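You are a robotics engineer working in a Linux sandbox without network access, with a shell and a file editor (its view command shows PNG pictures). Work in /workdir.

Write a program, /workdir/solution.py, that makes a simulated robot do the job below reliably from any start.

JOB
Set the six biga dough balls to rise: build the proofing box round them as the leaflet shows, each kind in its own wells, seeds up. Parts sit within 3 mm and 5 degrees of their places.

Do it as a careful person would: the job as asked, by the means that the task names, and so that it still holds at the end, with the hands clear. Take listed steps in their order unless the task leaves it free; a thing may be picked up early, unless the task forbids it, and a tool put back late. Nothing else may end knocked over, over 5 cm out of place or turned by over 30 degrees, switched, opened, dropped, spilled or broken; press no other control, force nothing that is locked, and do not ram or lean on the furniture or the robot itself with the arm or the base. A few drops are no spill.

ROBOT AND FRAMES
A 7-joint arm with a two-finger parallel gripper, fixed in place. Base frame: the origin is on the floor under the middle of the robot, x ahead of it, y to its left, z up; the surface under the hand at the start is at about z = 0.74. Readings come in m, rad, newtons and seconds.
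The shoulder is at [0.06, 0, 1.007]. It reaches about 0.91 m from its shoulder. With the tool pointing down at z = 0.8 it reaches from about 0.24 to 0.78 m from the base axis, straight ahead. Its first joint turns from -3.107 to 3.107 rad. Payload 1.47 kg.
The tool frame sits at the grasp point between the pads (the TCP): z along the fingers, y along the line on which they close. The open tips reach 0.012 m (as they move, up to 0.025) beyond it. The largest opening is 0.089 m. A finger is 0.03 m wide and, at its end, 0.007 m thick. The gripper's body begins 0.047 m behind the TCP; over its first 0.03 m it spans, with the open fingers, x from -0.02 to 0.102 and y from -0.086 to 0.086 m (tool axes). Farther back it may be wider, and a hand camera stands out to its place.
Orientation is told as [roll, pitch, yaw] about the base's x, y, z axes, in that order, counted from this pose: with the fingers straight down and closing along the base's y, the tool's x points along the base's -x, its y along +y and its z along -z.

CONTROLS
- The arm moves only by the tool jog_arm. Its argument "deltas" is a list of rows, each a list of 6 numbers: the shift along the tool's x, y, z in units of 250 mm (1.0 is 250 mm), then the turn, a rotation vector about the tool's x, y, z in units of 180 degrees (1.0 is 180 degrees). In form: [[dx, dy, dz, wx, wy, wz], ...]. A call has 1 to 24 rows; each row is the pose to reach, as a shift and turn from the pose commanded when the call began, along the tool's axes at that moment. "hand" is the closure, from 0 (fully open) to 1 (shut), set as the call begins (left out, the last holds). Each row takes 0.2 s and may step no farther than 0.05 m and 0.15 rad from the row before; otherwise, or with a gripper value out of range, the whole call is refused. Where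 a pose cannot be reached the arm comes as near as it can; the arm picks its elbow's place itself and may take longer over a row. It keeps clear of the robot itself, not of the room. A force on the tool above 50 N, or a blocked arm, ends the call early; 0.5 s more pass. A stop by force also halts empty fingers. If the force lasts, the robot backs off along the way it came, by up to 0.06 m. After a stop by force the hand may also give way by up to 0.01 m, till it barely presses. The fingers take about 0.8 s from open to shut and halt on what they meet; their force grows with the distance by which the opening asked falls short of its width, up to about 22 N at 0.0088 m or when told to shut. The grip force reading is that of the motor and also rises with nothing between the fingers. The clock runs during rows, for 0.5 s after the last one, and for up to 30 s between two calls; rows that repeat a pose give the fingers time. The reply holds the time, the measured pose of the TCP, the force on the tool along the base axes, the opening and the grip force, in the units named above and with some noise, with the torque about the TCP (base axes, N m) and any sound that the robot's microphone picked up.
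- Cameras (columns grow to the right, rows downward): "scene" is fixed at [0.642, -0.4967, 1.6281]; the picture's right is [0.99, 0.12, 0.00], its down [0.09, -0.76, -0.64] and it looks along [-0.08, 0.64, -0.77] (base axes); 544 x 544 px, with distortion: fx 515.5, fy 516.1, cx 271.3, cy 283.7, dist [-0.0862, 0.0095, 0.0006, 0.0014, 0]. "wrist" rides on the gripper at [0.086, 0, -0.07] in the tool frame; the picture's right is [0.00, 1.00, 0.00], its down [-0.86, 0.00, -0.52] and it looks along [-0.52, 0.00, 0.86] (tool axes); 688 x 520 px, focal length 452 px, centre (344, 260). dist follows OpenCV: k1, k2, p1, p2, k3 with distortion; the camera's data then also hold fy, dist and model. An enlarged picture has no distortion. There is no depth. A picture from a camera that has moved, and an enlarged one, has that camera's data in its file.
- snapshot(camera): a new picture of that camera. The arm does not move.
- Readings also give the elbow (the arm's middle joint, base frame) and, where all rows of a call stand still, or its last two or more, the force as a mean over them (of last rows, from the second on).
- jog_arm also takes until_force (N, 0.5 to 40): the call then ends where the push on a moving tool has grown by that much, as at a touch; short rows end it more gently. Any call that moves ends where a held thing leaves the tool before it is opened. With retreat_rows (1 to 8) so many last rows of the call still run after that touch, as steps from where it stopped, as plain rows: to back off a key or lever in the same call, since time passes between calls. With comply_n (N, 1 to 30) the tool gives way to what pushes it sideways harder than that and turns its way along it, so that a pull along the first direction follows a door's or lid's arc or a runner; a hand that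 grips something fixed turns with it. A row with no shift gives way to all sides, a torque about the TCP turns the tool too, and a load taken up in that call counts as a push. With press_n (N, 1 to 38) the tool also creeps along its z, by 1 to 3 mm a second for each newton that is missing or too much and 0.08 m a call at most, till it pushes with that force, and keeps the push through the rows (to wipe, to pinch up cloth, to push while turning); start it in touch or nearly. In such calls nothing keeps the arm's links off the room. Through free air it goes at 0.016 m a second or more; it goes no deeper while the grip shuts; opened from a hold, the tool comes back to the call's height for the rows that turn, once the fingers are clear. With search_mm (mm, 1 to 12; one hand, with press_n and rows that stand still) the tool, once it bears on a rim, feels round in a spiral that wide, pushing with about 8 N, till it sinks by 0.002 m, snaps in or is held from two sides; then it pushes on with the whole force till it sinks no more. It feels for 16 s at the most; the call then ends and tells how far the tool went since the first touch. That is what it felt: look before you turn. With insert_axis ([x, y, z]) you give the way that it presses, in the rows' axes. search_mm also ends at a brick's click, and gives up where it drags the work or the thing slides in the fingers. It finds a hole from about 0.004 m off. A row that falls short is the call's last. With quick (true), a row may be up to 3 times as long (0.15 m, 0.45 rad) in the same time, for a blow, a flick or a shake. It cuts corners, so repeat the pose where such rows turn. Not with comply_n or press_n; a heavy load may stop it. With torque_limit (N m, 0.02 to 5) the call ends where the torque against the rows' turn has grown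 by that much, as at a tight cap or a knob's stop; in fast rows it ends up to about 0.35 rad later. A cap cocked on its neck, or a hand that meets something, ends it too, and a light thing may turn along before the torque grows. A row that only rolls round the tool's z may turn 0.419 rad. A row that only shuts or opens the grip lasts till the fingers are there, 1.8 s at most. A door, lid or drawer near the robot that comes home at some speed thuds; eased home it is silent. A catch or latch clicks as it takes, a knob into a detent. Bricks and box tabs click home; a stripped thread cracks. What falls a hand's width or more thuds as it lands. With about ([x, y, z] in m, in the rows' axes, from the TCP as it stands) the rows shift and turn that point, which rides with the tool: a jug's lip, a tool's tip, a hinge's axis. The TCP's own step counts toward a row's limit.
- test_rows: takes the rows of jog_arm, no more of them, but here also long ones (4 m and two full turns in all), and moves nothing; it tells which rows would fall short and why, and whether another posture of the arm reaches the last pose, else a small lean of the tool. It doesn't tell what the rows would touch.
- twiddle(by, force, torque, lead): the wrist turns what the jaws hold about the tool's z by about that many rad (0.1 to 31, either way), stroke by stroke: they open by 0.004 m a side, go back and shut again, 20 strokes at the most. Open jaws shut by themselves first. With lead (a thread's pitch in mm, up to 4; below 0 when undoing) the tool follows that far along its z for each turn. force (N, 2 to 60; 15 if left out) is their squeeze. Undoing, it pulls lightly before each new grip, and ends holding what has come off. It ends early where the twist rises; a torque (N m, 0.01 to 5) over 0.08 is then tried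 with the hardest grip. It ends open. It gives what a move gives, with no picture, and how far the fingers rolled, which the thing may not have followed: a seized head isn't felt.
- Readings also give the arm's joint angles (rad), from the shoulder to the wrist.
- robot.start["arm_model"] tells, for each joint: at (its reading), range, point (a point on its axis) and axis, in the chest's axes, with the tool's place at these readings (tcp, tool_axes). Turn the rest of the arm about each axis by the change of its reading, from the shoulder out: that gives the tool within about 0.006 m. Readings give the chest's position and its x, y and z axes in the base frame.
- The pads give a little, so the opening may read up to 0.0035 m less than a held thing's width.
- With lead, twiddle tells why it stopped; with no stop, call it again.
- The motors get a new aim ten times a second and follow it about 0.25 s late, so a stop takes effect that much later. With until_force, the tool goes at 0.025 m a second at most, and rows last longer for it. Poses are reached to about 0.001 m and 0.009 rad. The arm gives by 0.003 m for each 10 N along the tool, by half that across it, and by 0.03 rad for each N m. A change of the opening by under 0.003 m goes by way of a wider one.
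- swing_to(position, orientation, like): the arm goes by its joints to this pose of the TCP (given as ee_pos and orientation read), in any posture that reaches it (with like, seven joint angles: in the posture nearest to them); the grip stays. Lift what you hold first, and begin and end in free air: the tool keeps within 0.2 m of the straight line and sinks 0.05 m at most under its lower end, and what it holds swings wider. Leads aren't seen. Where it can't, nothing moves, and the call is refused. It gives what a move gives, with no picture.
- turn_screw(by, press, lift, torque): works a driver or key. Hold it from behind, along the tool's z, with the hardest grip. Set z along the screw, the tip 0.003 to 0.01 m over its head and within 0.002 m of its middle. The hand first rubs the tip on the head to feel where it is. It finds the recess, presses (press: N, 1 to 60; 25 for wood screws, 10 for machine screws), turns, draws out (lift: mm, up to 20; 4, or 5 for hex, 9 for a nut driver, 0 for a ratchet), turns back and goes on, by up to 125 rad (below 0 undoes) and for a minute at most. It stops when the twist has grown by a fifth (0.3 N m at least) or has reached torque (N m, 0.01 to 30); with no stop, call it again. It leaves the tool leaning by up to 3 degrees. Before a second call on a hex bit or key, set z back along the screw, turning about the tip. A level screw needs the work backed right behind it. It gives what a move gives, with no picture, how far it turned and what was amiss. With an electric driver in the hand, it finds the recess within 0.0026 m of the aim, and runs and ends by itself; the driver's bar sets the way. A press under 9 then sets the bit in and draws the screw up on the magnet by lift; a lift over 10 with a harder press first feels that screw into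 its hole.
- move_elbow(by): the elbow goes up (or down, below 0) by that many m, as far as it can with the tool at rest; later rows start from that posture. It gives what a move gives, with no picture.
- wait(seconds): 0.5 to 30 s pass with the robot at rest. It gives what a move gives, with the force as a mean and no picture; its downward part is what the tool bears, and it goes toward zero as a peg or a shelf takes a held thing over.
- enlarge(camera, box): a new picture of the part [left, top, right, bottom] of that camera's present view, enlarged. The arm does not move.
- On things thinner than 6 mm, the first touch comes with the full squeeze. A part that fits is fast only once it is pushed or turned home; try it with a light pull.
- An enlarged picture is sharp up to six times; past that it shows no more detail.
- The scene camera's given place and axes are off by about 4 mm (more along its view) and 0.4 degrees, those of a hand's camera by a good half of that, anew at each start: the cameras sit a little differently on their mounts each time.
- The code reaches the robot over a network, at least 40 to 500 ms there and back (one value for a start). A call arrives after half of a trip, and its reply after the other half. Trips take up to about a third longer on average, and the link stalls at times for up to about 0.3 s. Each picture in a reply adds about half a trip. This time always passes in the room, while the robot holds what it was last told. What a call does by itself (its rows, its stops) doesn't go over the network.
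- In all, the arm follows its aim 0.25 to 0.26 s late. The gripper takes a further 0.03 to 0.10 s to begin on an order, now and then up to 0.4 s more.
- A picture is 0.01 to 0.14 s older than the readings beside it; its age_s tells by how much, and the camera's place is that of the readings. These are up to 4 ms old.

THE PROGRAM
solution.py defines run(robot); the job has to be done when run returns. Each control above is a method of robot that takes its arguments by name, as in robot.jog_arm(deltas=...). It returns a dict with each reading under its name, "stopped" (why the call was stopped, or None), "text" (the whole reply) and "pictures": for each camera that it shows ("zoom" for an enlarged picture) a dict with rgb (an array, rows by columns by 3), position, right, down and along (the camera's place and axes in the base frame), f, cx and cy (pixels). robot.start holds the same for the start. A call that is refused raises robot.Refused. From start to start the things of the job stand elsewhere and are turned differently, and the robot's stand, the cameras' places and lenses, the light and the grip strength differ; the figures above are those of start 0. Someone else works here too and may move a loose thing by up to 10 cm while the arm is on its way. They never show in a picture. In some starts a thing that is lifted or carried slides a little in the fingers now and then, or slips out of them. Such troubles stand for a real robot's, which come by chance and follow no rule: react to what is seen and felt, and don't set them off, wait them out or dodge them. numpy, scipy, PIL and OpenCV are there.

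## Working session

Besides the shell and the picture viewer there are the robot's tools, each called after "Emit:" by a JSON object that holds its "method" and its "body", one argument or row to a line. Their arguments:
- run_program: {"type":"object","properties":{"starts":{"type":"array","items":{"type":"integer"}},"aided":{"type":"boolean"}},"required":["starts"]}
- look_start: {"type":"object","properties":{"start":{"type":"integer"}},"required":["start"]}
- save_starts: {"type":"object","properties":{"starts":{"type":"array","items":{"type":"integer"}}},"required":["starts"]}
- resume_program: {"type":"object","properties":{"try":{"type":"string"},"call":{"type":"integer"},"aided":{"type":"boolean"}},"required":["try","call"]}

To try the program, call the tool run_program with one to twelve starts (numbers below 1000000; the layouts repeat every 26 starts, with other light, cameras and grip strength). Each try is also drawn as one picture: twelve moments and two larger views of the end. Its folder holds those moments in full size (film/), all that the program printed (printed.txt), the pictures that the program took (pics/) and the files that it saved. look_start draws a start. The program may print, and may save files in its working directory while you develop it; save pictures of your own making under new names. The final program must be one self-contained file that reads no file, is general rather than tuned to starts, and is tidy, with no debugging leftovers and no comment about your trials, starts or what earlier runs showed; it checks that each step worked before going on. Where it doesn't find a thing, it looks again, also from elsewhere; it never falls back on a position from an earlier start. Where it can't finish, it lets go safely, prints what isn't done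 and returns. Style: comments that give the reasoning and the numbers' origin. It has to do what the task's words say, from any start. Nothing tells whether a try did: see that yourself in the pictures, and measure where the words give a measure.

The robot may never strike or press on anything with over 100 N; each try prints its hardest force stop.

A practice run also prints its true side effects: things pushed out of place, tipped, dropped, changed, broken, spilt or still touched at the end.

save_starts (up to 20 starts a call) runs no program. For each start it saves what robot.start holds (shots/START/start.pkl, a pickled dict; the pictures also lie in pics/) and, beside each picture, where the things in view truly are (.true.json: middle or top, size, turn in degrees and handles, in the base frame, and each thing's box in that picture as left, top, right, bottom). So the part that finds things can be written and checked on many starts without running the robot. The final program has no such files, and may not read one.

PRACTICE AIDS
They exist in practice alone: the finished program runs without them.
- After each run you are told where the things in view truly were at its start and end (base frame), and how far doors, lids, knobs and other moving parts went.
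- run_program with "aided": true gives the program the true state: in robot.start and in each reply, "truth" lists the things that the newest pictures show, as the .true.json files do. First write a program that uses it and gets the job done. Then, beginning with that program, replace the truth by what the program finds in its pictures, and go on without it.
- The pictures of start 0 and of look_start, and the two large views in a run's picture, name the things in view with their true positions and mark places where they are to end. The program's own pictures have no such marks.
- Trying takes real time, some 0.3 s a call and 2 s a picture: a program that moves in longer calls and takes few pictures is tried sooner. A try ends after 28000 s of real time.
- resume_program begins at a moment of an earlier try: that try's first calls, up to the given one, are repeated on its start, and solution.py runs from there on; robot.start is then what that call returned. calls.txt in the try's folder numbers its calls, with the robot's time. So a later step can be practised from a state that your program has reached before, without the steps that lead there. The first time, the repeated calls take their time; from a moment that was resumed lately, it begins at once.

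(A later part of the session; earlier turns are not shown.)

Emit:
{"method": "run_program", "body": {
  "starts": [69,70,71,72,73,74],
  "aided": true
}}

```text
start 69: the program ran to its end; ended at 950 s after 481 calls; force stops 0; side effects: none; picture: runs/029_start69/film.png
truly, at the start (base frame, m): proofing box base middle [0.398, 0.337, 0.799], turned -47.0 degrees; terracotta warming tile middle [0.269, 0.221, 0.748], turned -44.0 degrees; roll pan middle [0.682, 0.199, 0.752], turned -138.0 degrees; wooden rail middle [0.502, 0.416, 0.75], turned -43.0 degrees; wooden rail middle [0.576, 0.41, 0.75], turned -45.0 degrees; floured dough ball middle [0.352, 0.12, 0.758], turned -97.0 degrees; floured dough ball middle [0.555, 0.084, 0.77], turned -91.0 degrees; poppy seed dough ball middle [0.604, -0.083, 0.758], turned -19.0 degrees; poppy seed dough ball middle [0.64, 0.015, 0.77], turned 143.0 degrees; flax seed dough ball middle [0.833, 0.048, 0.758], turned -122.0 degrees; flax seed dough ball middle [0.467, 0.055, 0.77], turned 145.0 degrees; short side pane middle [0.223, 0.589, 0.797], turned -30.0 degrees; short side pane middle [0.243, 0.623, 0.797], turned -30.0 degrees; long side pane middle [0.263, 0.658, 0.797], turned -30.0 degrees; long side pane middle [0.283, 0.693, 0.797], turned -30.0 degrees; proofing box lid middle [0.136, 0.453, 0.759], turned -46.0 degrees
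truly, at the end (base frame, m): proofing box base middle [0.398, 0.337, 0.799], turned -47.0 degrees; roll pan middle [0.399, 0.336, 0.792], turned 134.0 degrees; floured dough ball middle [0.378, 0.313, 0.802], turned -68.0 degrees; floured dough ball middle [0.423, 0.359, 0.802], turned -93.0 degrees; poppy seed dough ball middle [0.467, 0.313, 0.802], turned 40.0 degrees; poppy seed dough ball middle [0.331, 0.359, 0.802], turned -68.0 degrees; flax seed dough ball middle [0.379, 0.405, 0.802], turned -77.0 degrees; flax seed dough ball middle [0.419, 0.269, 0.802], turned -156.0 degrees; short side pane middle [0.476, 0.253, 0.809], turned 43.0 degrees; short side pane middle [0.319, 0.421, 0.809], turned 43.0 degrees; long side pane middle [0.336, 0.279, 0.809], turned -47.0 degrees; long side pane middle [0.461, 0.395, 0.809], turned -47.0 degrees; proofing box lid middle [0.398, 0.338, 0.868], turned 133.0 degrees; dial thermometer middle [0.398, 0.338, 0.865], turned 48.0 degrees; leaflet middle [0.647, 0.591, 0.873], turned -46.0 degrees
lost []
Trying again: the dial thermometer had to be laid down first.
DONE 480

start 70: the program ran to its end; ended at 664 s after 295 calls; force stops 0; side effects: biga ball1 is still touched; picture: runs/029_start70/film.png
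truly, at the start (base frame, m): proofing box base middle [0.423, 0.382, 0.799], turned -43.0 degrees; terracotta warming tile middle [0.319, 0.242, 0.748], turned -49.0 degrees; roll pan middle [0.686, 0.232, 0.752], turned -49.0 degrees; wooden rail middle [0.476, 0.519, 0.75], turned -42.0 degrees; wooden rail middle [0.533, 0.543, 0.75], turned 140.0 degrees; floured dough ball middle [0.557, -0.035, 0.763], turned -31.0 degrees; floured dough ball middle [0.613, 0.1, 0.77], turned 17.0 degrees; poppy seed dough ball middle [0.554, 0.17, 0.77], turned 80.0 degrees; poppy seed dough ball middle [0.248, 0.351, 0.758], turned -102.0 degrees; flax seed dough ball middle [0.66, -0.042, 0.758], turned -104.0 degrees; flax seed dough ball middle [0.433, 0.177, 0.758], turned 46.0 degrees; short side pane middle [0.27, 0.616, 0.797], turned -26.0 degrees; short side pane middle [0.287, 0.652, 0.797], turned -26.0 degrees; long side pane middle [0.305, 0.688, 0.797], turned -26.0 degrees; long side pane middle [0.323, 0.724, 0.797], turned -26.0 degrees; proofing box lid middle [0.139, 0.52, 0.759], turned -49.0 degrees
truly, at the end (base frame, m): proofing box base middle [0.423, 0.382, 0.799], turned -43.0 degrees; roll pan middle [0.424, 0.383, 0.792], turned -43.0 degrees; floured dough ball middle [0.495, 0.21, 0.887], turned 163.0 degrees; floured dough ball middle [0.613, 0.1, 0.77], turned 17.0 degrees; poppy seed dough ball middle [0.554, 0.17, 0.77], turned 80.0 degrees; poppy seed dough ball middle [0.248, 0.351, 0.758], turned -102.0 degrees; flax seed dough ball middle [0.66, -0.042, 0.758], turned -104.0 degrees; flax seed dough ball middle [0.433, 0.177, 0.758], turned 46.0 degrees; long side pane middle [0.305, 0.688, 0.797], turned -26.0 degrees; long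 side pane middle [0.323, 0.724, 0.797], turned -26.0 degrees; proofing box lid middle [0.139, 0.52, 0.759], turned -49.0 degrees; dial thermometer middle [0.788, 0.335, 0.753], turned -128.0 degrees; floured board middle [0.563, 0.096, 0.746], turned -45.0 degrees; thermometer block middle [0.787, 0.115, 0.772], turned -45.0 degrees; leaflet middle [0.663, 0.617, 0.873], turned -42.0 degrees
lost []
Trying again: the floured dough ball does not go in.
Trying again: the floured dough ball does not go in.
Trying again: the floured dough ball does not go in.
Trying again: the floured dough ball does not go in.
Trying again: the floured dough ball does not go in.
, line 230, in move
    stop = self.jog([p for start, goal in zip((self.aim, *corners), corners)
                     for p in self.line(start, goal, step, spin) + [goal]])
  File "solution.py", line 199, in jog
    self.read(self.robot.jog_arm(deltas=rows, **options))
              ~~~~~~~~~~~~~~~~~~^^^^^^^^^^^^^^^^^^^^^^^^
  File "solution.py", line 2044, in call
    if s.n > s.limit: raise SystemError('call limit')
                      ^^^^^^^^^^^^^^^^^^^^^^^^^^^^^^^
SystemError: call limit

start 71: the program ran to its end; ended at 953 s after 406 calls; force stops 0; side effects: none; picture: runs/029_start71/film.png
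truly, at the start (base frame, m): proofing box base middle [0.426, 0.299, 0.799], turned -45.0 degrees; terracotta warming tile middle [0.274, 0.234, 0.748], turned -31.0 degrees; roll pan middle [0.696, 0.197, 0.752], turned -39.0 degrees; wooden rail middle [0.55, 0.383, 0.75], turned 122.0 degrees; wooden rail middle [0.262, 0.358, 0.75], turned 44.0 degrees; floured dough ball middle [0.537, -0.008, 0.77], turned 93.0 degrees; floured dough ball middle [0.846, -0.009, 0.758], turned 141.0 degrees; poppy seed dough ball middle [0.665, -0.087, 0.758], turned -138.0 degrees; poppy seed dough ball middle [0.459, 0.03, 0.77], turned -162.0 degrees; flax seed dough ball middle [0.716, -0.015, 0.758], turned -96.0 degrees; flax seed dough ball middle [0.578, 0.098, 0.77], turned 92.0 degrees; short side pane middle [0.277, 0.567, 0.797], turned -17.0 degrees; short side pane middle [0.288, 0.605, 0.797], turned -17.0 degrees; long side pane middle [0.3, 0.644, 0.797], turned -17.0 degrees; long side pane middle [0.312, 0.682, 0.797], turned -17.0 degrees; proofing box lid middle [0.124, 0.459, 0.759], turned -49.0 degrees
truly, at the end (base frame, m): proofing box base middle [0.426, 0.299, 0.799], turned -45.0 degrees; roll pan middle [0.426, 0.3, 0.792], turned 135.0 degrees; wooden rail middle [0.39, 0.264, 0.77], turned 135.0 degrees; floured dough ball middle [0.452, 0.322, 0.802], turned -73.0 degrees; floured dough ball middle [0.404, 0.277, 0.802], turned -9.0 degrees; poppy seed dough ball middle [0.359, 0.321, 0.802], turned 162.0 degrees; poppy seed dough ball middle [0.495, 0.278, 0.802], turned 152.0 degrees; flax seed dough ball middle [0.716, -0.015, 0.758], turned -96.0 degrees; flax seed dough ball middle [0.578, 0.098, 0.77], turned 92.0 degrees; short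 side pane middle [0.277, 0.567, 0.797], turned -17.0 degrees; short side pane middle [0.288, 0.605, 0.797], turned -17.0 degrees; long side pane middle [0.3, 0.644, 0.797], turned -17.0 degrees; long side pane middle [0.312, 0.682, 0.797], turned -17.0 degrees; proofing box lid middle [0.124, 0.459, 0.759], turned -49.0 degrees; dial thermometer middle [0.919, 0.155, 0.753], turned -104.0 degrees
lost ['flax seed dough ball']
Trying again: the floured dough ball is not where it was.
Trying again: the floured dough ball is not where it was.
Trying again: the poppy seed dough ball lies 2.5 mm off.
Trying again: a flax seed dough ball is nowhere to be seen.
GIVE UP at 8 a flax seed dough ball is nowhere to be seen

start 72: the program ran to its end; ended at 1050 s after 545 calls; force stops 0; side effects: none; picture: runs/029_start72/film.png
truly, at the start (base frame, m): proofing box base middle [0.422, 0.365, 0.799], turned -44.0 degrees; terracotta warming tile middle [0.282, 0.278, 0.748], turned -49.0 degrees; roll pan middle [0.697, 0.226, 0.752], turned -45.0 degrees; wooden rail middle [0.516, 0.457, 0.75], turned -51.0 degrees; wooden rail middle [0.572, 0.545, 0.75], turned -38.0 degrees; floured dough ball middle [0.386, 0.165, 0.758], turned 67.0 degrees; floured dough ball middle [0.595, 0.051, 0.77], turned -118.0 degrees; poppy seed dough ball middle [0.456, 0.115, 0.77], turned 105.0 degrees; poppy seed dough ball middle [0.762, 0.342, 0.758], turned -172.0 degrees; flax seed dough ball middle [0.748, 0.045, 0.758], turned 96.0 degrees; flax seed dough ball middle [0.564, -0.032, 0.764], turned 125.0 degrees; short side pane middle [0.267, 0.604, 0.797], turned -37.0 degrees; short side pane middle [0.291, 0.636, 0.797], turned -37.0 degrees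; long side pane middle [0.315, 0.668, 0.797], turned -37.0 degrees; long side pane middle [0.339, 0.7, 0.797], turned -37.0 degrees; proofing box lid middle [0.141, 0.519, 0.759], turned -42.0 degrees
truly, at the end (base frame, m): proofing box base middle [0.422, 0.365, 0.799], turned -44.0 degrees; roll pan middle [0.422, 0.365, 0.792], turned -44.0 degrees; wooden rail middle [0.387, 0.33, 0.77], turned 136.0 degrees; floured dough ball middle [0.399, 0.341, 0.802], turned 112.0 degrees; floured dough ball middle [0.445, 0.387, 0.802], turned -117.0 degrees; poppy seed dough ball middle [0.352, 0.386, 0.802], turned 106.0 degrees; poppy seed dough ball middle [0.49, 0.343, 0.802], turned -157.0 degrees; flax seed dough ball middle [0.399, 0.432, 0.802], turned 156.0 degrees; flax seed dough ball middle [0.445, 0.296, 0.802], turned 4.0 degrees; short side pane middle [0.341, 0.446, 0.809], turned 46.0 degrees; short side pane middle [0.504, 0.284, 0.809], turned 46.0 degrees; long side pane middle [0.362, 0.305, 0.809], turned -45.0 degrees; long side pane middle [0.483, 0.426, 0.809], turned -44.0 degrees; proofing box lid middle [0.421, 0.364, 0.868], turned 135.0 degrees; dial thermometer middle [0.218, 0.554, 0.753], turned -84.0 degrees; slotted pane stand middle [0.304, 0.652, 0.755], turned -37.0 degrees
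lost ['pane stand']
Trying again: the wooden rail is not where it was.
Trying again: the flax seed dough ball does not go in.
Trying again: the dial thermometer had to be laid down first.
Trying again: it found no way there; nothing moved.
Trying again: it found no way there; nothing moved.
Trying again: it found no way there; nothing moved.
Trying again: it found no way there; nothing moved.
Trying again: it found no way there; nothing moved.
Trying again: it found no way there; nothing moved.
GIVE UP at 15 it found no way there; nothing moved

start 73: the program ran to its end; ended at 1322 s after 571 calls; force stops 0; side effects: none; picture: runs/029_start73/film.png
truly, at the start (base frame, m): proofing box base middle [0.519, 0.067, 0.799], turned -88.0 degrees; terracotta warming tile middle [0.345, 0.063, 0.748], turned -91.0 degrees; roll pan middle [0.595, -0.217, 0.752], turned -92.0 degrees; wooden rail middle [0.648, 0.122, 0.75], turned -87.0 degrees; wooden rail middle [0.693, 0.06, 0.75], turned -90.0 degrees; floured dough ball middle [0.345, 0.186, 0.758], turned 18.0 degrees; floured dough ball middle [0.33, -0.334, 0.764], turned -18.0 degrees; poppy seed dough ball middle [0.467, -0.326, 0.77], turned 137.0 degrees; poppy seed dough ball middle [0.37, -0.064, 0.758], turned -43.0 degrees; flax seed dough ball middle [0.53, -0.456, 0.758], turned 170.0 degrees; flax seed dough ball middle [0.328, -0.172, 0.763], turned -109.0 degrees; short side pane middle [0.569, 0.393, 0.797], turned -82.0 degrees; short side pane middle [0.609, 0.399, 0.797], turned -82.0 degrees; long side pane middle [0.648, 0.404, 0.797], turned -82.0 degrees; long side pane middle [0.688, 0.41, 0.797], turned -82.0 degrees; proofing box lid middle [0.427,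 0.372, 0.759], turned -93.0 degrees
truly, at the end (base frame, m): proofing box base middle [0.52, 0.067, 0.799], turned -88.0 degrees; roll pan middle [0.52, 0.065, 0.792], turned 92.0 degrees; floured dough ball middle [0.488, 0.063, 0.802], turned 5.0 degrees; floured dough ball middle [0.553, 0.067, 0.802], turned -29.0 degrees; poppy seed dough ball middle [0.555, 0.001, 0.802], turned -88.0 degrees; poppy seed dough ball middle [0.487, 0.128, 0.802], turned 123.0 degrees; flax seed dough ball middle [0.55, 0.13, 0.802], turned -144.0 degrees; flax seed dough ball middle [0.489, 0.001, 0.802], turned 85.0 degrees; short side pane middle [0.524, -0.048, 0.809], turned -178.0 degrees; long side pane middle [0.435, 0.064, 0.809], turned -88.0 degrees; long side pane middle [0.606, 0.07, 0.809], turned -88.0 degrees; proofing box lid middle [0.519, 0.069, 0.868], turned -88.0 degrees; dial thermometer middle [0.519, 0.07, 0.865], turned -160.0 degrees; leaflet middle [0.828, 0.053, 0.873], turned -87.0 degrees
lost []
Trying again: the floured dough ball does not go in.
Trying again: a move ended early (stopped in row 3: the held thing left the tool; the commanded pose is now the measured one).
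Trying again: a move ended early (stopped in row 3: the held thing left the tool; the commanded pose is now the measured one).
Trying again: the flax seed dough ball does not go in.
DONE 570

start 74: the program ran to its end; ended at 1401 s after 593 calls; force stops 0; side effects: none; picture: runs/029_start74/film.png
truly, at the start (base frame, m): proofing box base middle [0.474, -0.027, 0.799], turned -89.0 degrees; terracotta warming tile middle [0.324, 0.018, 0.748], turned 94.0 degrees; roll pan middle [0.546, -0.303, 0.752], turned -89.0 degrees; wooden rail middle [0.6, -0.048, 0.75], turned -90.0 degrees; wooden rail middle [0.65, -0.006, 0.75], turned 78.0 degrees; floured dough ball middle [0.297, -0.282, 0.77], turned 165.0 degrees; floured dough ball middle [0.368, -0.363, 0.77], turned 40.0 degrees; poppy seed dough ball middle [0.398, -0.493, 0.758], turned 158.0 degrees; poppy seed dough ball middle [0.425, -0.252, 0.77], turned 156.0 degrees; flax seed dough ball middle [0.284, -0.484, 0.758], turned -79.0 degrees; flax seed dough ball middle [0.35, -0.191, 0.764], turned 166.0 degrees; short side pane middle [0.513, 0.223, 0.797], turned -87.0 degrees; short side pane middle [0.553, 0.225, 0.797], turned -87.0 degrees; long side pane middle [0.593, 0.227, 0.797], turned -87.0 degrees; long side pane middle [0.633, 0.229, 0.797], turned -87.0 degrees; proofing box lid middle [0.382, 0.286, 0.759], turned -91.0 degrees
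truly, at the end (base frame, m): proofing box base middle [0.473, -0.027, 0.799], turned -89.0 degrees; roll pan middle [0.473, -0.026, 0.792], turned 91.0 degrees; floured dough ball middle [0.505, -0.025, 0.802], turned -29.0 degrees; floured dough ball middle [0.44, -0.027, 0.802], turned -154.0 degrees; poppy seed dough ball middle [0.438, 0.037, 0.802], turned -112.0 degrees; poppy seed dough ball middle [0.506, -0.089, 0.802], turned 112.0 degrees; flax seed dough ball middle [0.443, -0.09, 0.802], turned 88.0 degrees; flax seed dough ball middle [0.505, 0.038, 0.802], turned 12.0 degrees; short side pane middle [0.475, -0.141, 0.809], turned 1.0 degrees; short side pane middle [0.471, 0.089, 0.809], turned 1.0 degrees; long side pane middle [0.389, -0.027, 0.809], turned -89.0 degrees; long side pane middle [0.558, -0.024, 0.809], turned -89.0 degrees; proofing box lid middle [0.475, -0.026, 0.868], turned -89.0 degrees; dial thermometer middle [0.474, -0.026, 0.865], turned -61.0 degrees; leaflet middle [0.805, -0.001, 0.873], turned -90.0 degrees; slotted pane stand middle [0.572, 0.226, 0.755], turned -87.0 degrees
lost ['floured dough ball']
Trying again: the flax seed dough ball lies 6.2 mm off.
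Trying again: the flax seed dough ball does not go in.
Trying again: the flax seed dough ball lies 12.3 mm off.
DONE 592
```

```bash
cd /workdir; cat dev/tr.sh dev/lg.sh; dev/tr.sh 029_start70 1 60
```

```text
#!/bin/bash
# tr.sh RUN k before [width]: the lines before the k-th trouble
f=$(ls -d runs/$1*|head -1)/log.txt; n=$(grep -n TROUBLE $f | sed -n "$2p" | cut -d: -f1)
head -n $n $f | grep -v "snapshot\|^settle" | tail -n $3 | sed -E "s/jog_arm/j/; s/swing_to 0/sw/; s/ q3 [-0-9.]*//; s/\{'hand': ([0-9.]{1,5})[0-9]*\}/h\1/; s/\{'until_force': ([0-9.]*)\}/u\1/; s/stopped in row ([0-9]*): the force.*/TOUCH\1/; s/ +/ /g" | cut -c1-${4:-130}
#!/bin/bash
# lg.sh RUN from to : compact log between two call numbers
awk -v a=$2 -v b=$3 '/^#/{n=substr($1,2)+0} n>=a&&n<=b' runs/$1*/log.txt | grep -v snapshot | sed -E "s/jog_arm/j/; s/ q3 [-0-9.]*//; s/\{'hand': ([0-9.]{1,5})[0-9]*\}/h\1/; s/\{'until_force': ([0-9.]*)\}/u\1/; s/stopped in row ([0-9]*): the force.*/TOUCH\1/" | cut -c1-${4:-150}
 fit PAN [102.,104.] d [-0.02,-0.05,0.15] [-0.28,0.14,0.05] sup 0.96 0.95 at [685.74,232.15,741.48] -49.09
#105 227.0 j 10 u4 [630.9,185.,775.5] F [-0.4,0.1,0.2] [-0.01,-0.02,0.02] gap 11.8/0N 
#106 228.2 j 1 h1.0 [630.9,184.9,775.6] F [-0.3,0.1,-0.2] [-0.02,-0.01,0.09] gap 2.8/25N 
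#107 229.8 j 5 [630.4,183.4,805.] F [0.4,0.5,-2.5] [-0.09,0.11,0.] gap 3.4/26N 
#108 231.8 j 7 [630.2,186.4,908.9] F [-0.2,0.4,-1.3] [-0.1,0.08,-0.03] gap 3.4/26N 
 fit PAN [109.] d [-0.08,-1.08,-0.17] [19.35,0.62,-2.97] sup 0.88 0.83 at [683.85,232.72,873.49] -48.81
#110 233.2 j 2 [631.3,185.4,910.9] F [-0.4,0.2,-2.6] [-0.07,0.11,-0.03] gap 3.4/25N 
#111 236.1 j 11 [386.,416.,908.5] F [-0.4,-0.2,-2.2] [-0.09,0.1,0.04] gap 3.4/25N 
 fit PAN [112.] d [-0.29,-0.12,0.43] [4.05,0.36,0.67] sup 0.88 0.83 at [435.,468.,873.93] -42.89
 fit BASE [112.] d [-0.26,0.07,0.] [0.,0.,-0.4] sup 0.91 0.88 at [423.57,382.49,740.13] -42.89
 fit BASE [112.] d [-0.25,0.07,0.] [0.,0.,-0.44] sup 0.91 0.88 at [423.58,382.48,740.13] -42.89
#113 238.3 j 5 [374.9,329.7,906.8] F [-0.5,-0.6,-1.5] [-0.1,0.08,-0.01] gap 3.4/26N 
#114 242.6 j 7 u4 [374.2,329.3,817.7] F [0.8,0.4,-2.2] [-0.12,0.11,-0.01] gap 3.4/25N 
 fit PAN [115.] d [0.26,-0.17,-0.25] [1.51,-0.25,-0.08] sup 0.86 0.86 at [422.87,381.33,783.27] -42.88
 fit BASE [112.,115.] d [0.07,0.11,0.] [0.,0.,-0.25] sup 0.92 1.00 at [423.7,382.52,740.13] -42.90
 fit BASE [112.,115.] d [0.07,0.11,0.] [0.,0.,-0.31] sup 0.93 1.00 at [423.7,382.52,740.13] -42.91
#116 244.4 j 2 [375.,330.3,820.9] F [-0.3,0.,-2.2] [-0.08,0.09,0.02] gap 3.4/26N 
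#117 246.9 j 10 u3 [375.2,331.9,815.9] F [0.,0.1,-2.] [-0.12,0.14,-0.02] gap 3.4/26N TOUCH9
left 1.336
centre [-0.06,-1.51,-0.]
#118 248.3 j 4 [375.5,330.1,817.4] F [-0.1,1.,-2.] [-0.08,0.08,0.03] gap 3.4/26N 
#119 249.7 j 4 u3 [376.3,330.3,815.8] F [-0.6,0.8,-2.3] [-0.16,0.07,0.] gap 3.4/26N TOUCH4
centre [-1.27,0.19,-0.]
#120 251.1 j 4 [375.2,330.2,817.2] F [-0.5,-0.1,-2.2] [-0.12,0.11,0.] gap 3.4/25N 
#121 252.7 j 4 u3 [374.9,331.1,815.9] F [0.4,-0.1,-1.1] [-0.13,0.09,-0.03] gap 3.4/25N TOUCH4
#122 254.0 j 1 h0.932 [375.1,330.4,816.] F [-0.4,0.9,0.] [0.01,0.,0.] gap 5.7/0N 
#123 255.6 j 5 [373.6,329.2,856.1] F [0.5,-0.2,-0.1] [-0.01,0.04,-0.02] gap 5.7/0N 
#124 256.8 j 3 [372.4,327.3,898.6] F [0.,0.6,0.1] [-0.01,0.,0.02] gap 5.7/0N 
 fit BASE [125.] d [0.98,0.14,0.] [0.,0.,-0.7] sup 0.92 0.89 at [424.52,381.95,740.13] -42.94
 fit BASE [125.] d [0.98,0.14,0.] [0.,0.,-0.71] sup 0.93 0.90 at [424.51,381.95,740.13] -42.94
 fit PAN [125.] d [-1.1,0.78,0.] [3.36,-3.5,4.59] sup 0.87 0.86 at [424.24,383.27,780.13] -42.68
check [-1.1,0.78,0.] 0.2632 0.2782
===== 4 floured dough ball after call 125
#126 263.4 j 1 h0.346 [372.3,327.2,898.3] F [-0.6,-0.3,0.2] [-0.01,0.01,0.02] gap 57.7/0N 
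#127 268.8 sw [559.3,-35.4,894.7] F [0.2,-0.4,0.] [-0.03,-0.04,0.02] gap 57.7/0N 
 search BALL [128.] d [-1.,1.,0.] sup 0.70 0.71 at [558.5,-34.,745.]
#129 272.7 j 6 u4 [557.9,-31.8,822.1] F [0.3,0.3,0.2] [0.,0.,0.] gap 57.7/0N 
 search BALL [128.,130.] d [-1.,-0.5,3.] sup 0.68 0.67 at [557.5,-34.5,748.]
#131 275.7 j 10 u4 [557.5,-34.4,784.4] F [-0.3,0.1,0.3] [-0.02,-0.01,0.01] gap 57.7/0N 
#132 277.2 j 1 h0.527 [557.5,-34.4,784.6] F [0.1,-0.5,0.2] [0.,0.01,0.03] gap 46.1/13N 
#133 278.8 j 5 [557.8,-34.5,814.9] F [0.8,1.,-1.3] [-0.02,0.01,-0.01] gap 46.1/14N 
#134 280.6 j 6 [558.3,-36.3,910.8] F [0.2,-0.8,-0.8] [0.,0.05,0.02] gap 46.1/13N 
 search BALL [135.] d [-0.35,0.35,3.5] sup 0.62 0.62 at [557.95,-36.05,873.7]
#136 286.9 j 20 [489.7,150.3,909.8] F [-0.5,0.6,-0.4] [0.02,0.01,0.01] gap 46.1/13N 
#137 291.5 j 20 [419.4,336.9,910.2] F [-1.,-0.1,-0.9] [0.06,0.,0.02] gap 46.1/14N 
#138 293.2 j 6 [403.9,379.7,909.8] F [0.7,-0.3,-0.9] [0.,-0.01,0.01] gap 46.1/14N 
 search BALL [139.] d [0.,0.,4.5] sup 0.81 0.81 at [403.82,379.9,873.2]
 fit PAN [139.] d [0.11,-0.59,-0.] [-0.,0.,-3.09] sup 0.84 0.75 at [423.92,382.76,780.13] -42.86
#140 294.8 j 3 [447.5,405.4,911.6] F [-0.2,0.,-0.7] [0.02,-0.03,0.01] gap 46.1/14N 
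#141 298.7 j 6 u4 [446.5,407.4,834.5] F [-0.3,0.4,-0.5] [0.01,0.,0.02] gap 46.1/13N 
 fit PAN [139.,142.] d [0.2,0.09,-0.] [-0.,-0.,0.68] sup 0.69 0.55 at [424.13,382.69,780.13] -42.82
#143 300.2 j 2 [446.6,406.1,835.2] F [-0.4,0.1,-0.7] [-0.01,0.,-0.01] gap 46.1/14N 
#144 301.2 j 2 [446.5,407.3,835.] F [0.7,0.4,-0.1] [-0.03,-0.01,0.] gap 46.1/14N 
#145 302.1 j 2 [446.5,406.3,834.8] F [-0.1,0.1,-0.3] [0.01,-0.04,0.03] gap 46.1/14N 
#146 304.8 j 17 u3 [447.1,405.8,828.5] F [-0.5,0.8,-0.1] [-0.02,0.,0.02] gap 46.1/13N TOUCH10
left 7.655
#147 306.1 j 11 u3 [447.1,405.8,828.5] F [-0.3,-0.6,0.7] [-0.01,0.,-0.02] gap 46.1/14N TOUCH3
left 7.655
#148 307.1 j 2 [446.8,405.5,833.5] F [0.6,-0.5,-0.5] [0.01,0.01,0.01] gap 46.1/13N 
TROUBLE the floured dough ball does not go in
```

```bash
cd /workdir; dev/lg.sh 029_start70 148 295 | grep -v "^settle\|fit " | sed -E "s/ +/ /g" | cut -c1-120 | grep -v "^#.* j [0-9]* \[" | head -120; cat dev/rl.py
```

```text
TROUBLE the floured dough ball does not go in
#153 325.7 j 8 u4 [557.9,-35.,809.6] F [-0.8,0.2,-0.4] [0.04,0.01,0.05] gap 46.1/13N 
#154 329.4 j 20 u3 [557.9,-33.5,788.5] F [-0.2,-0.4,-0.3] [-0.02,-0.02,0.] gap 46.1/14N TOUCH16
#155 330.4 j 1 h0.414 [558.6,-33.4,788.6] F [0.4,-0.3,-0.2] [0.,0.01,-0.04] gap 52.2/0N 
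#158 335.0 j 1 h0.0 [555.9,-37.2,896.] F [-0.5,0.,0.4] [0.02,-0.02,0.02] gap 88.6/0N 
#159 338.5 swing_to 0 [520.7,-30.4,984.7] F [0.2,0.3,-1.] [0.02,-0.03,0.03] gap 88.6/0N 
#161 341.1 swing_to 0 [570.4,2.6,983.8] F [0.4,0.2,-1.2] [0.,0.,0.02] gap 88.6/0N 
 search BALL [160.,162.] d [-2.,-4.,0.] sup 0.44 0.45 at [658.,60.,746.]
 search BALL [160.,162.] d [-3.,-8.5,-5.] sup 0.44 0.48 at [585.,123.5,741.]
 search BALL [160.,162.] d [0.,0.,0.] sup 0.42 0.48 at [585.,123.5,740.]
 search BALL [160.,162.] d [4.5,12.5,-7.5] sup 0.48 0.31 at [508.5,172.5,738.5]
 search BALL [160.,162.] d [1.,-0.5,0.] sup 0.48 0.32 at [509.5,172.,740.]
 search BALL [160.,162.] d [-1.,-0.5,-2.] sup 0.75 0.72 at [559.,-32.5,744.]
 search BALL [162.] d [-12.,2.,-2.5] sup 0.46 0.46 at [460.,122.,743.5]
 search BALL [162.] d [-0.5,1.,0.] sup 0.35 0.51 at [459.5,123.,740.]
 search BALL [160.,162.] d [6.,4.,-8.5] sup 0.42 0.41 at [642.,40.,737.5]
 search BALL [160.,162.] d [-0.5,0.,0.] sup 0.41 0.40 at [641.5,40.,740.]
 search BALL [160.,162.] d [14.,-16.5,1.] sup 0.51 0.45 at [506.,75.5,747.]
 search BALL [160.,162.] d [-8.,10.,1.5] sup 0.39 0.35 at [528.,54.,747.5]
 search BALL [160.,162.] d [6.,-7.,-4.] sup 0.35 0.35 at [614.,1.,742.]
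 search BALL [160.,162.] d [-0.5,-1.,0.] sup 0.33 0.31 at [613.5,-0.,740.]
 search BALL [160.,162.] d [15.,-3.5,-9.] sup 0.34 0.31 at [619.,44.5,737.]
 search BALL [160.,162.] d [-1.,0.,0.] sup 0.33 0.31 at [618.,44.5,740.]
 search BALL [160.,162.] d [-2.,11.,-9.] sup 0.40 0.34 at [550.,83.,737.]
 search BALL [160.,162.] d [2.,4.5,0.] sup 0.40 0.35 at [552.,87.5,740.]
 cand floured dough ball 0.3430431 0.7459 [559.,-32.5,744.]
 cand floured dough ball 0.5286045 0.4405 [658.,60.,746.]
 cand floured dough ball 0.49659407 0.4226 [585.,123.5,740.]
 cand floured dough ball 0.36411598 0.4811 [509.5,172.,740.]
 cand floured dough ball 0.26545873 0.5123 [506.,75.5,747.]
 cand floured dough ball 0.29383156 0.4111 [641.5,40.,740.]
 cand floured dough ball 0.33961698 0.3493 [459.5,123.,740.]
 cand floured dough ball 0.23627867 0.392 [528.,54.,747.5]
 cand floured dough ball 0.20898952 0.402 [552.,87.5,740.]
 cand floured dough ball 0.22745001 0.3317 [613.5,-0.,740.]
 cand floured dough ball 0.20910057 0.33 [618.,44.5,740.]
FOUND floured dough ball [559.,-32.5,744.] -0 0
#163 351.3 j 1 h0.346 [570.5,2.7,984.3] F [-0.7,1.,-0.2] [0.06,0.02,0.] gap 57.9/0N 
#164 356.4 swing_to 0 [559.3,-32.8,894.8] F [-0.3,-1.1,-0.1] [-0.02,-0.01,0.] gap 57.9/0N 
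 search BALL [165.] d [-0.5,-0.5,3.] sup 0.62 0.63 at [558.5,-33.,747.]
#166 360.3 j 6 u4 [558.5,-34.3,822.6] F [0.1,0.1,-1.1] [0.,-0.01,-0.01] gap 57.9/0N 
 search BALL [165.,167.] d [0.,0.5,0.5] sup 0.65 0.67 at [558.5,-32.5,747.5]
#168 363.2 j 10 u4 [559.,-33.3,783.7] F [0.2,0.5,-0.9] [0.02,0.,-0.01] gap 57.9/0N 
#169 364.2 j 1 h0.527 [558.9,-33.2,783.6] F [-0.1,0.6,0.] [0.01,-0.02,0.02] gap 46.0/13N 
 search BALL [172.] d [0.35,-0.35,3.5] sup 0.61 0.61 at [557.36,-32.95,871.8]
 search BALL [176.] d [0.,0.,5.] sup 0.80 0.80 at [403.93,380.73,874.2]
#178 385.9 j 6 u4 [446.2,405.6,835.8] F [0.1,0.1,-1.] [-0.02,0.,-0.02] gap 46.0/13N 
#181 389.5 j 17 u3 [447.1,409.,827.4] F [-0.3,-0.2,-0.1] [-0.01,0.03,-0.01] gap 46.0/14N TOUCH8
left 7.557
#182 390.9 j 11 u3 [447.3,407.8,827.7] F [-0.5,-0.1,1.6] [0.,0.01,0.03] gap 46.0/14N TOUCH4
left 7.857
TROUBLE the floured dough ball does not go in
#188 410.3 j 8 u4 [557.7,-31.5,805.6] F [0.4,0.6,-0.3] [0.02,0.05,0.] gap 46.0/14N 
#189 414.1 j 20 u3 [558.5,-32.6,786.7] F [0.6,1.3,0.3] [-0.01,0.01,0.] gap 46.0/13N TOUCH16
#190 415.1 j 1 h0.414 [558.4,-32.6,786.6] F [0.2,0.,0.] [0.04,-0.01,-0.01] gap 52.3/0N 
#193 419.4 j 1 h0.0 [558.6,-33.9,896.] F [0.1,-0.5,-1.3] [0.,0.05,-0.03] gap 88.8/0N 
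#194 422.9 swing_to 0 [520.9,-29.3,983.5] F [0.4,-0.6,-0.5] [-0.01,-0.01,-0.03] gap 88.8/0N 
#196 425.5 swing_to 0 [571.4,3.8,983.1] F [0.7,0.4,0.4] [-0.01,-0.01,-0.01] gap 88.8/0N 
 search BALL [195.,197.] d [0.5,-8.,-7.] sup 0.43 0.44 at [660.5,60.,739.]
 search BALL [195.,197.] d [0.,0.,0.] sup 0.43 0.44 at [660.5,60.,740.]
 search BALL [195.,197.] d [-2.,-12.5,-3.] sup 0.43 0.46 at [586.,119.5,743.]
 search BALL [195.,197.] d [-1.,3.,0.] sup 0.41 0.47 at [585.,122.5,740.]
 search BALL [197.] d [-8.,-1.,-6.] sup 0.35 0.50 at [460.,123.,740.]
 search BALL [197.] d [0.,0.,0.] sup 0.35 0.50 at [460.,123.,740.]
 search BALL [195.,197.] d [-1.,-4.5,-3.] sup 0.73 0.72 at [559.,-32.5,743.]
 search BALL [195.,197.] d [0.,-0.5,0.] sup 0.74 0.76 at [559.,-33.,740.]
 search BALL [195.,197.] d [1.5,5.,-8.] sup 0.47 0.33 at [509.5,173.,738.]
 search BALL [195.,197.] d [0.5,-1.5,0.] sup 0.46 0.31 at [510.,171.5,740.]
 search BALL [195.,197.] d [1.,0.,-4.] sup 0.36 0.37 at [641.,40.,742.]
 search BALL [195.,197.] d [0.5,0.,0.] sup 0.38 0.37 at [641.5,40.,740.]
 search BALL [195.,197.] d [16.,-4.5,-8.] sup 0.27 0.30 at [604.,-16.5,738.]
 search BALL [195.,197.] d [3.5,-5.,0.] sup 0.30 0.29 at [607.5,-21.5,740.]
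 search BALL [195.,197.] d [11.,12.,-9.] sup 0.44 0.48 at [571.,124.,737.]
 search BALL [195.,197.] d [0.5,-0.5,0.] sup 0.43 0.48 at [571.5,123.5,740.]
 search BALL [195.,197.] d [9.5,-14.,-8.5] sup 0.56 0.53 at [505.5,74.,737.5]
 search BALL [195.,197.] d [0.5,-0.5,0.] sup 0.54 0.50 at [506.,73.5,740.]
 search BALL [195.,197.] d [-1.5,17.,9.] sup 0.25 0.00 at [770.5,105.,755.]
 search BALL [195.,197.] d [2.,1.5,0.] sup 0.25 0.00 at [772.5,106.5,752.]
 search BALL [195.,197.] d [-4.,6.,-1.] sup 0.35 0.32 at [528.,54.,745.]
 cand floured dough ball 0.34442222 0.7367 [559.,-33.,740.]
 cand floured dough ball 0.5244182 0.4284 [660.5,60.,740.]
 cand floured dough ball 0.49754223 0.4132 [585.,122.5,740.]
 cand floured dough ball 0.22496958 0.5368 [506.,73.5,740.]
 cand floured dough ball 0.29904425 0.4597 [510.,171.5,740.]
 cand floured dough ball 0.413696 0.3526 [460.,123.,740.]
 cand floured dough ball 0.23591314 0.4263 [571.5,123.5,740.]
 cand floured dough ball 0.27297398 0.3831 [641.5,40.,740.]
 cand floured dough ball 0.20942351 0.3538 [528.,54.,745.]
 cand floured dough ball 0.23902231 0.2966 [607.5,-21.5,740.]
 cand floured dough ball 0.21333317 0.2469 [772.5,106.5,752.]
FOUND floured dough ball [559.,-33.,740.] -0 0
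#198 436.5 j 1 h0.346 [571.5,3.8,983.4] F [0.8,0.4,0.] [0.01,0.01,0.01] gap 58.2/0N 
#199 441.6 swing_to 0 [558.9,-32.9,894.5] F [0.1,-0.1,0.] [0.,0.04,-0.01] gap 58.2/0N 
 search BALL [200.] d [0.,1.,6.5] sup 0.64 0.65 at [559.,-32.,746.5]
#201 445.5 j 6 u4 [561.1,-30.7,822.8] F [-0.7,-0.3,-0.8] [-0.02,-0.02,0.01] gap 58.2/0N 
 search BALL [200.,202.] d [-0.5,-0.5,1.5] sup 0.67 0.69 at [558.5,-32.5,748.]
#203 448.4 j 10 u4 [558.9,-32.1,784.5] F [0.7,-0.2,0.6] [-0.01,-0.03,0.02] gap 58.2/0N 
#204 450.2 j 1 h0.527 [558.8,-32.1,784.5] F [0.4,-0.1,-0.3] [-0.02,-0.01,-0.01] gap 45.8/14N 
#205 451.5 j 1 h0.546 [558.8,-32.1,784.6] F [-0.4,0.8,0.5] [-0.02,-0.04,-0.01] gap 45.8/22N 
 search BALL [208.] d [-0.35,0.35,4.] sup 0.62 0.62 at [557.75,-32.25,874.1]
 search BALL [212.] d [0.27,-0.42,4.5] sup 0.83 0.83 at [404.36,379.89,873.9]
#214 473.1 j 6 u4 [446.8,407.9,835.9] F [0.8,0.9,-0.1] [0.02,-0.01,0.01] gap 45.8/22N 
#219 478.9 j 17 u3 [447.2,407.7,828.4] F [0.2,-0.8,0.6] [0.01,0.,-0.02] gap 45.8/21N TOUCH9
left 8.054
#220 480.1 j 12 u3 [446.1,407.6,828.2] F [0.2,-0.3,-0.7] [0.01,0.,-0.03] gap 45.8/22N TOUCH3
left 7.854
TROUBLE the floured dough ball does not go in
#226 499.6 j 8 u4 [557.1,-32.5,808.9] F [0.2,-0.2,-1.3] [-0.02,0.,-0.02] gap 45.8/22N 
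#227 503.9 j 20 u3 [558.,-32.9,784.5] F [0.7,0.,0.1] [0.01,-0.02,0.05] gap 45.8/21N TOUCH19
#228 505.0 j 1 h0.414 [558.,-32.9,784.4] F [-0.6,-0.3,-0.4] [0.01,-0.02,0.01] gap 51.7/0N 
#231 509.4 j 1 h0.0 [558.5,-32.1,895.5] F [0.2,0.6,0.1] [0.01,0.02,-0.04] gap 88.8/0N 
#232 512.9 swing_to 0 [520.2,-31.5,981.3] F [-0.4,-1.1,0.] [0.,-0.03,-0.01] gap 88.8/0N 
#234 515.5 swing_to 0 [570.8,3.1,981.] F [-0.7,0.8,-0.8] [0.02,0.01,0.02] gap 88.8/0N 
 search BALL [233.,235.] d [0.5,-4.,-6.] sup 0.44 0.44 at [660.5,60.,740.]
 search BALL [233.,235.] d [4.,3.,0.] sup 0.44 0.44 at [664.5,63.,740.]
 search BALL [233.,235.] d [-7.5,-5.5,-5.] sup 0.44 0.46 at [584.5,122.5,741.]
 search BALL [233.,235.] d [0.,0.5,0.] sup 0.42 0.47 at [584.5,123.,740.]
 search BALL [233.,235.] d [4.5,9.5,-4.5] sup 0.46 0.40 at [508.5,169.5,741.5]
 search BALL [233.,235.] d [-0.5,1.,0.] sup 0.47 0.28 at [508.,170.5,740.]
 search BALL [233.,235.] d [2.5,-0.5,-3.] sup 0.75 0.73 at [558.5,-32.5,743.]
import pickle,numpy as np,json,glob,os
from dl import *
from S import *
np.set_printoptions(suppress=True,linewidth=200,precision=2)
class Run:
    def __init__(s,d):
        d=glob.glob('runs/'+d+'*')[0] if not os.path.exists(d) else d
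        s.dir=d; s.log=pickle.load(open(d+'/log.pkl','rb'))
        s.V=[e for e in s.log if e[0]=='view']; s.fits=[e for e in s.log if e[0]=='fit']
        fs=sorted(glob.glob(d+'/pics/*.png'),key=lambda f:int(os.path.basename(f).split('_')[0]))[-len(s.V):]
        s.file={e[1]:f for e,f in zip(s.V,fs)}; s.e={e[1]:e for e in s.V}
        s.lens=Lens(); L=[e[1] for e in s.log if e[0]=='lens']
        if L: s.lens.fix=L[-1]
    def view(s,n,lens=None):
        e=s.e[n]; p=load(s.file[n]); T=e[2]
        v=View({'pictures':{'w':p},'ee_pos':T[:3,3],'orientation':Rot.from_matrix(T[:3,:3]@FINGERS_DOWN).as_euler('xyz'),'finger_gap':e[3]},'w',lens or s.lens)
        v.raw=p['rgb']; v.n=n; v.truth=e[4]; return v
    def fitsof(s,n): return [(getattr(S,e[1]),e[3]) for e in s.fits if e[4] and e[4][-1]==n and e[1]]
    def show(s,ns,cols=3,scale=.75,out='v/a.png'):
        ims=[]
        for n in ns:
            I=Image.fromarray(draw(s.view(n),s.fitsof(n))); ImageDraw.Draw(I).text((3,3),'#%d'%n,fill='red'); ims.append(np.array(I))
        mont(ims,out,cols,scale)
if __name__=='__main__':
    import sys
    r=Run(sys.argv[1]); r.show([int(a) for a in sys.argv[4:]],int(sys.argv[2]),float(sys.argv[3]))
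```

```bash
cd /workdir; python3 dev/rl.py 029_start70 3 0.7 128 130 135 139 142 160
```

```text
(no output)
```

View /workdir/v/a.png

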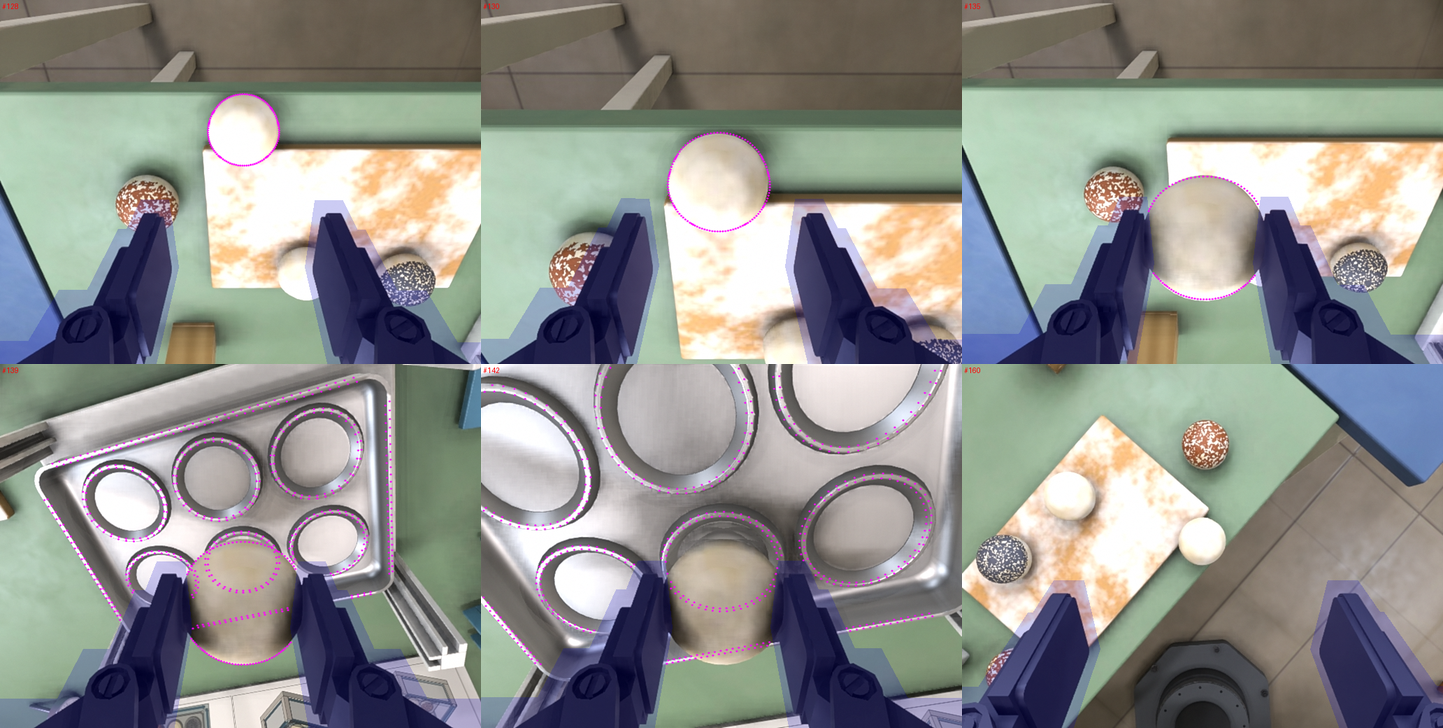

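```bash
cd /workdir; grep -n "TROUBLE\|=====" runs/029_start74/log.txt | tail -14; dev/tr.sh 029_start74 1 42 | grep -v "fit PAN"; echo; dev/tr.sh 029_start74 2 30 | grep -v "fit PAN"
```

```text
920:===== 5 floured dough ball after call 190
966:===== 6 poppy seed dough ball after call 218
1007:===== 7 poppy seed dough ball after call 242
1053:===== 8 flax seed dough ball after call 270
1095:===== 9 flax seed dough ball after call 296
1145:TROUBLE the flax seed dough ball lies 6.2 mm off
1175:TROUBLE the flax seed dough ball does not go in
1259:TROUBLE the flax seed dough ball lies 12.3 mm off
1296:===== 10 long side pane after call 415
1347:===== 11 long side pane after call 444
1396:===== 12 short side pane after call 471
1445:===== 13 short side pane after call 498
1492:===== 14 proofing box lid after call 524
1556:===== 15 dial thermometer after call 556
check [0.49,-1.01,-0.] 0 5.976e-06
===== 9 flax seed dough ball after call 296
#297 719.9 j 1 h0.346 [415.4,-119.2,897.2] F [-0.1,-0.3,-0.1] [0.02,-0.04,0.02] gap 58.0/0N 
#298 721.1 j 2 [414.5,-120.5,900.] F [-0.3,0.4,-0.5] [0.03,0.01,0.03] gap 58.0/0N 
#299 722.7 sw [414.6,-119.9,930.1] F [-0.5,-0.5,-0.2] [0.,0.04,-0.02] gap 58.0/0N 
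#300 728.4 sw [350.3,-193.,924.5] F [-0.1,0.2,0.3] [-0.03,-0.03,-0.01] gap 58.0/0N 
#301 729.6 sw [350.7,-193.1,894.5] F [-0.4,0.3,-0.2] [-0.01,-0.01,0.01] gap 58.0/0N 
 search BALL [302.] d [2.5,0.5,-5.5] sup 0.63 0.72 at [352.5,-192.5,740.5]
 search BALL [302.] d [0.,0.,0.] sup 0.61 0.72 at [352.5,-192.5,740.]
#303 734.5 j 6 u4 [352.1,-190.7,816.6] F [0.1,-0.1,-0.8] [0.02,-0.01,-0.04] gap 58.0/0N 
 search BALL [302.,304.] d [0.,0.5,3.] sup 0.69 0.70 at [352.5,-192.,743.]
 search BALL [302.,304.] d [1.5,0.5,0.] sup 0.68 0.68 at [354.,-191.5,740.]
#305 738.5 j 11 u4 [354.3,-190.7,776.1] F [-0.7,-0.6,0.4] [0.01,-0.03,0.] gap 58.0/0N 
#306 739.9 j 1 h0.527 [354.4,-190.8,776.3] F [0.3,0.3,-0.5] [0.02,-0.03,0.01] gap 44.8/5N 
#307 741.2 j 1 h0.557 [354.4,-190.8,776.4] F [0.8,-0.4,-0.5] [-0.03,0.02,-0.01] gap 44.8/11N 
#308 743.1 j 5 [355.,-191.3,806.8] F [-0.8,-0.4,-0.1] [0.,0.,-0.02] gap 44.8/10N 
#309 745.4 j 7 [354.1,-193.1,909.6] F [-0.3,-0.3,-0.6] [0.01,0.01,-0.01] gap 44.8/10N 
 search BALL [310.] d [-1.04,3.86,9.] sup 0.42 0.42 at [352.4,-189.82,878.2]
#311 752.7 j 20 [470.8,-7.,905.2] F [-0.2,0.7,-0.3] [0.03,-0.01,-0.02] gap 44.8/10N 
#312 755.7 j 11 [527.,83.7,904.8] F [-0.5,-1.,-0.4] [-0.03,-0.01,0.] gap 44.8/10N 
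 search BALL [313.] d [-0.,-0.,1.] sup 0.37 0.37 at [530.3,82.53,870.38]
#314 758.1 j 3 [501.9,37.5,904.6] F [-0.3,1.,-1.3] [0.02,0.02,0.] gap 44.8/10N 
#315 762.1 j 6 u4 [502.1,38.2,832.6] F [-0.7,-0.6,-1.7] [0.01,-0.03,0.02] gap 44.1/10N 
#317 767.0 j 18 u3 [502.1,38.,820.3] F [0.1,-0.1,0.8] [0.01,0.02,-0.01] gap 44.1/10N TOUCH16
left 1.815
centre [0.23,0.46,-0.]
#318 768.3 j 1 h0.414 [501.8,37.9,820.2] F [-0.5,-1.1,-0.5] [-0.01,0.,-0.01] gap 52.0/0N 
#319 770.2 j 5 [502.4,38.2,859.4] F [0.9,0.2,0.3] [-0.03,0.,0.] gap 52.0/0N 
#320 771.7 j 3 [502.1,38.5,896.5] F [-0.6,0.1,0.2] [0.02,0.01,0.] gap 52.0/0N 
#321 773.2 j 1 h0.0 [502.3,38.5,896.3] F [0.5,0.6,0.] [0.02,-0.01,0.] gap 88.6/0N 
#322 775.3 sw [487.3,4.3,897.2] F [1.,-0.6,-0.7] [-0.03,-0.01,-0.03] gap 88.6/0N 
 search BALL [323.] d [-2.,6.,0.] sup 0.67 0.67 at [503.8,43.45,784.06]
check [6.02,1.93,-0.01] 0 8.58e-06
#324 781.0 sw [516.4,15.3,979.6] F [0.2,0.2,-0.4] [-0.01,0.01,-0.01] gap 88.6/0N 
#326 785.9 sw [513.2,60.7,979.8] F [1.1,0.2,-0.1] [0.01,-0.01,-0.01] gap 88.6/0N 
 search BALL [325.,327.,323.] d [-2.,6.,0.] sup 0.53 0.65 at [503.6,43.23,784.06]
check [5.86,2.09,-0.01] 0 6.664e-05
TROUBLE the flax seed dough ball lies 6.2 mm off

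check [6.02,1.93,-0.01] 0 8.58e-06
#324 781.0 sw [516.4,15.3,979.6] F [0.2,0.2,-0.4] [-0.01,0.01,-0.01] gap 88.6/0N 
#326 785.9 sw [513.2,60.7,979.8] F [1.1,0.2,-0.1] [0.01,-0.01,-0.01] gap 88.6/0N 
 search BALL [325.,327.,323.] d [-2.,6.,0.] sup 0.53 0.65 at [503.6,43.23,784.06]
check [5.86,2.09,-0.01] 0 6.664e-05
TROUBLE the flax seed dough ball lies 6.2 mm off
#328 818.0 j 1 h0.346 [512.9,60.7,979.7] F [-0.3,0.4,-0.2] [-0.02,0.02,0.] gap 58.0/0N 
#329 820.5 sw [490.4,29.6,901.3] F [-0.2,-0.6,-1.] [0.03,0.03,-0.02] gap 58.0/0N 
 search BALL [330.] d [4.,-1.5,0.] sup 0.51 0.51 at [507.6,41.73,784.06]
#331 823.9 j 5 u4 [500.2,32.4,862.] F [-0.9,0.3,0.5] [0.,-0.02,-0.03] gap 58.0/0N 
 search BALL [330.,332.] d [1.,0.5,0.] sup 0.46 0.44 at [508.6,42.23,784.06]
#333 827.7 j 11 u4 [505.7,38.4,822.2] F [-0.3,0.3,-0.1] [0.01,0.03,0.03] gap 58.0/0N 
#334 829.0 j 1 h0.527 [505.7,38.3,822.3] F [-0.8,-0.2,0.5] [-0.01,0.01,-0.02] gap 48.0/14N 
#335 831.0 j 5 [506.4,37.8,852.3] F [0.1,0.3,-0.9] [-0.01,-0.03,0.03] gap 48.0/14N 
#336 832.9 j 5 [506.6,36.8,911.8] F [0.2,0.,-0.4] [0.,-0.01,0.05] gap 48.0/15N 
 search BALL [337.] d [0.,0.,8.] sup 0.54 0.54 at [509.5,40.72,877.56]
#338 836.0 sw [466.9,68.8,907.3] F [0.1,-0.6,-0.1] [-0.03,-0.01,-0.04] gap 48.0/14N 
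 search BALL [339.] d [0.,0.,5.5] sup 0.56 0.56 at [469.87,72.71,874.57]
#340 838.3 j 3 [505.7,32.2,907.4] F [0.9,-0.4,-0.1] [0.,0.01,-0.01] gap 48.0/14N 
#341 842.5 j 6 u4 [502.8,32.7,830.5] F [0.4,-1.,-0.5] [-0.03,-0.01,-0.03] gap 48.0/14N 
#343 844.6 j 2 [503.8,33.8,831.2] F [0.5,-0.3,0.4] [0.,0.04,0.01] gap 48.0/14N 
#344 848.1 j 18 u3 [503.5,34.3,822.2] F [-0.6,0.3,-0.3] [-0.02,0.01,-0.01] gap 48.0/14N TOUCH13
left 5.399
#345 849.8 j 9 u3 [503.5,34.3,822.2] F [-0.2,0.1,0.4] [0.,0.03,0.01] gap 48.0/14N TOUCH4
left 5.399
#346 851.0 j 2 [502.8,34.8,830.8] F [-0.1,0.5,-0.8] [0.02,-0.01,-0.03] gap 48.0/14N 
TROUBLE the flax seed dough ball does not go in
```

```bash
cd /workdir; grep -n "snapshot" runs/029_start74/log.txt | awk -F'[#: ]' '$3>=300 && $3<=416{printf "%s ", $3}'; python3 dev/rl.py 029_start74 4 0.55 302 304 310 316 323 325 327 330 332 337 342 
```

```text
302 304 310 313 316 323 325 327 330 332 337 339 342 357 359 362 364 370 373 376 388 390 392 395 397 402 404 407 415 
```

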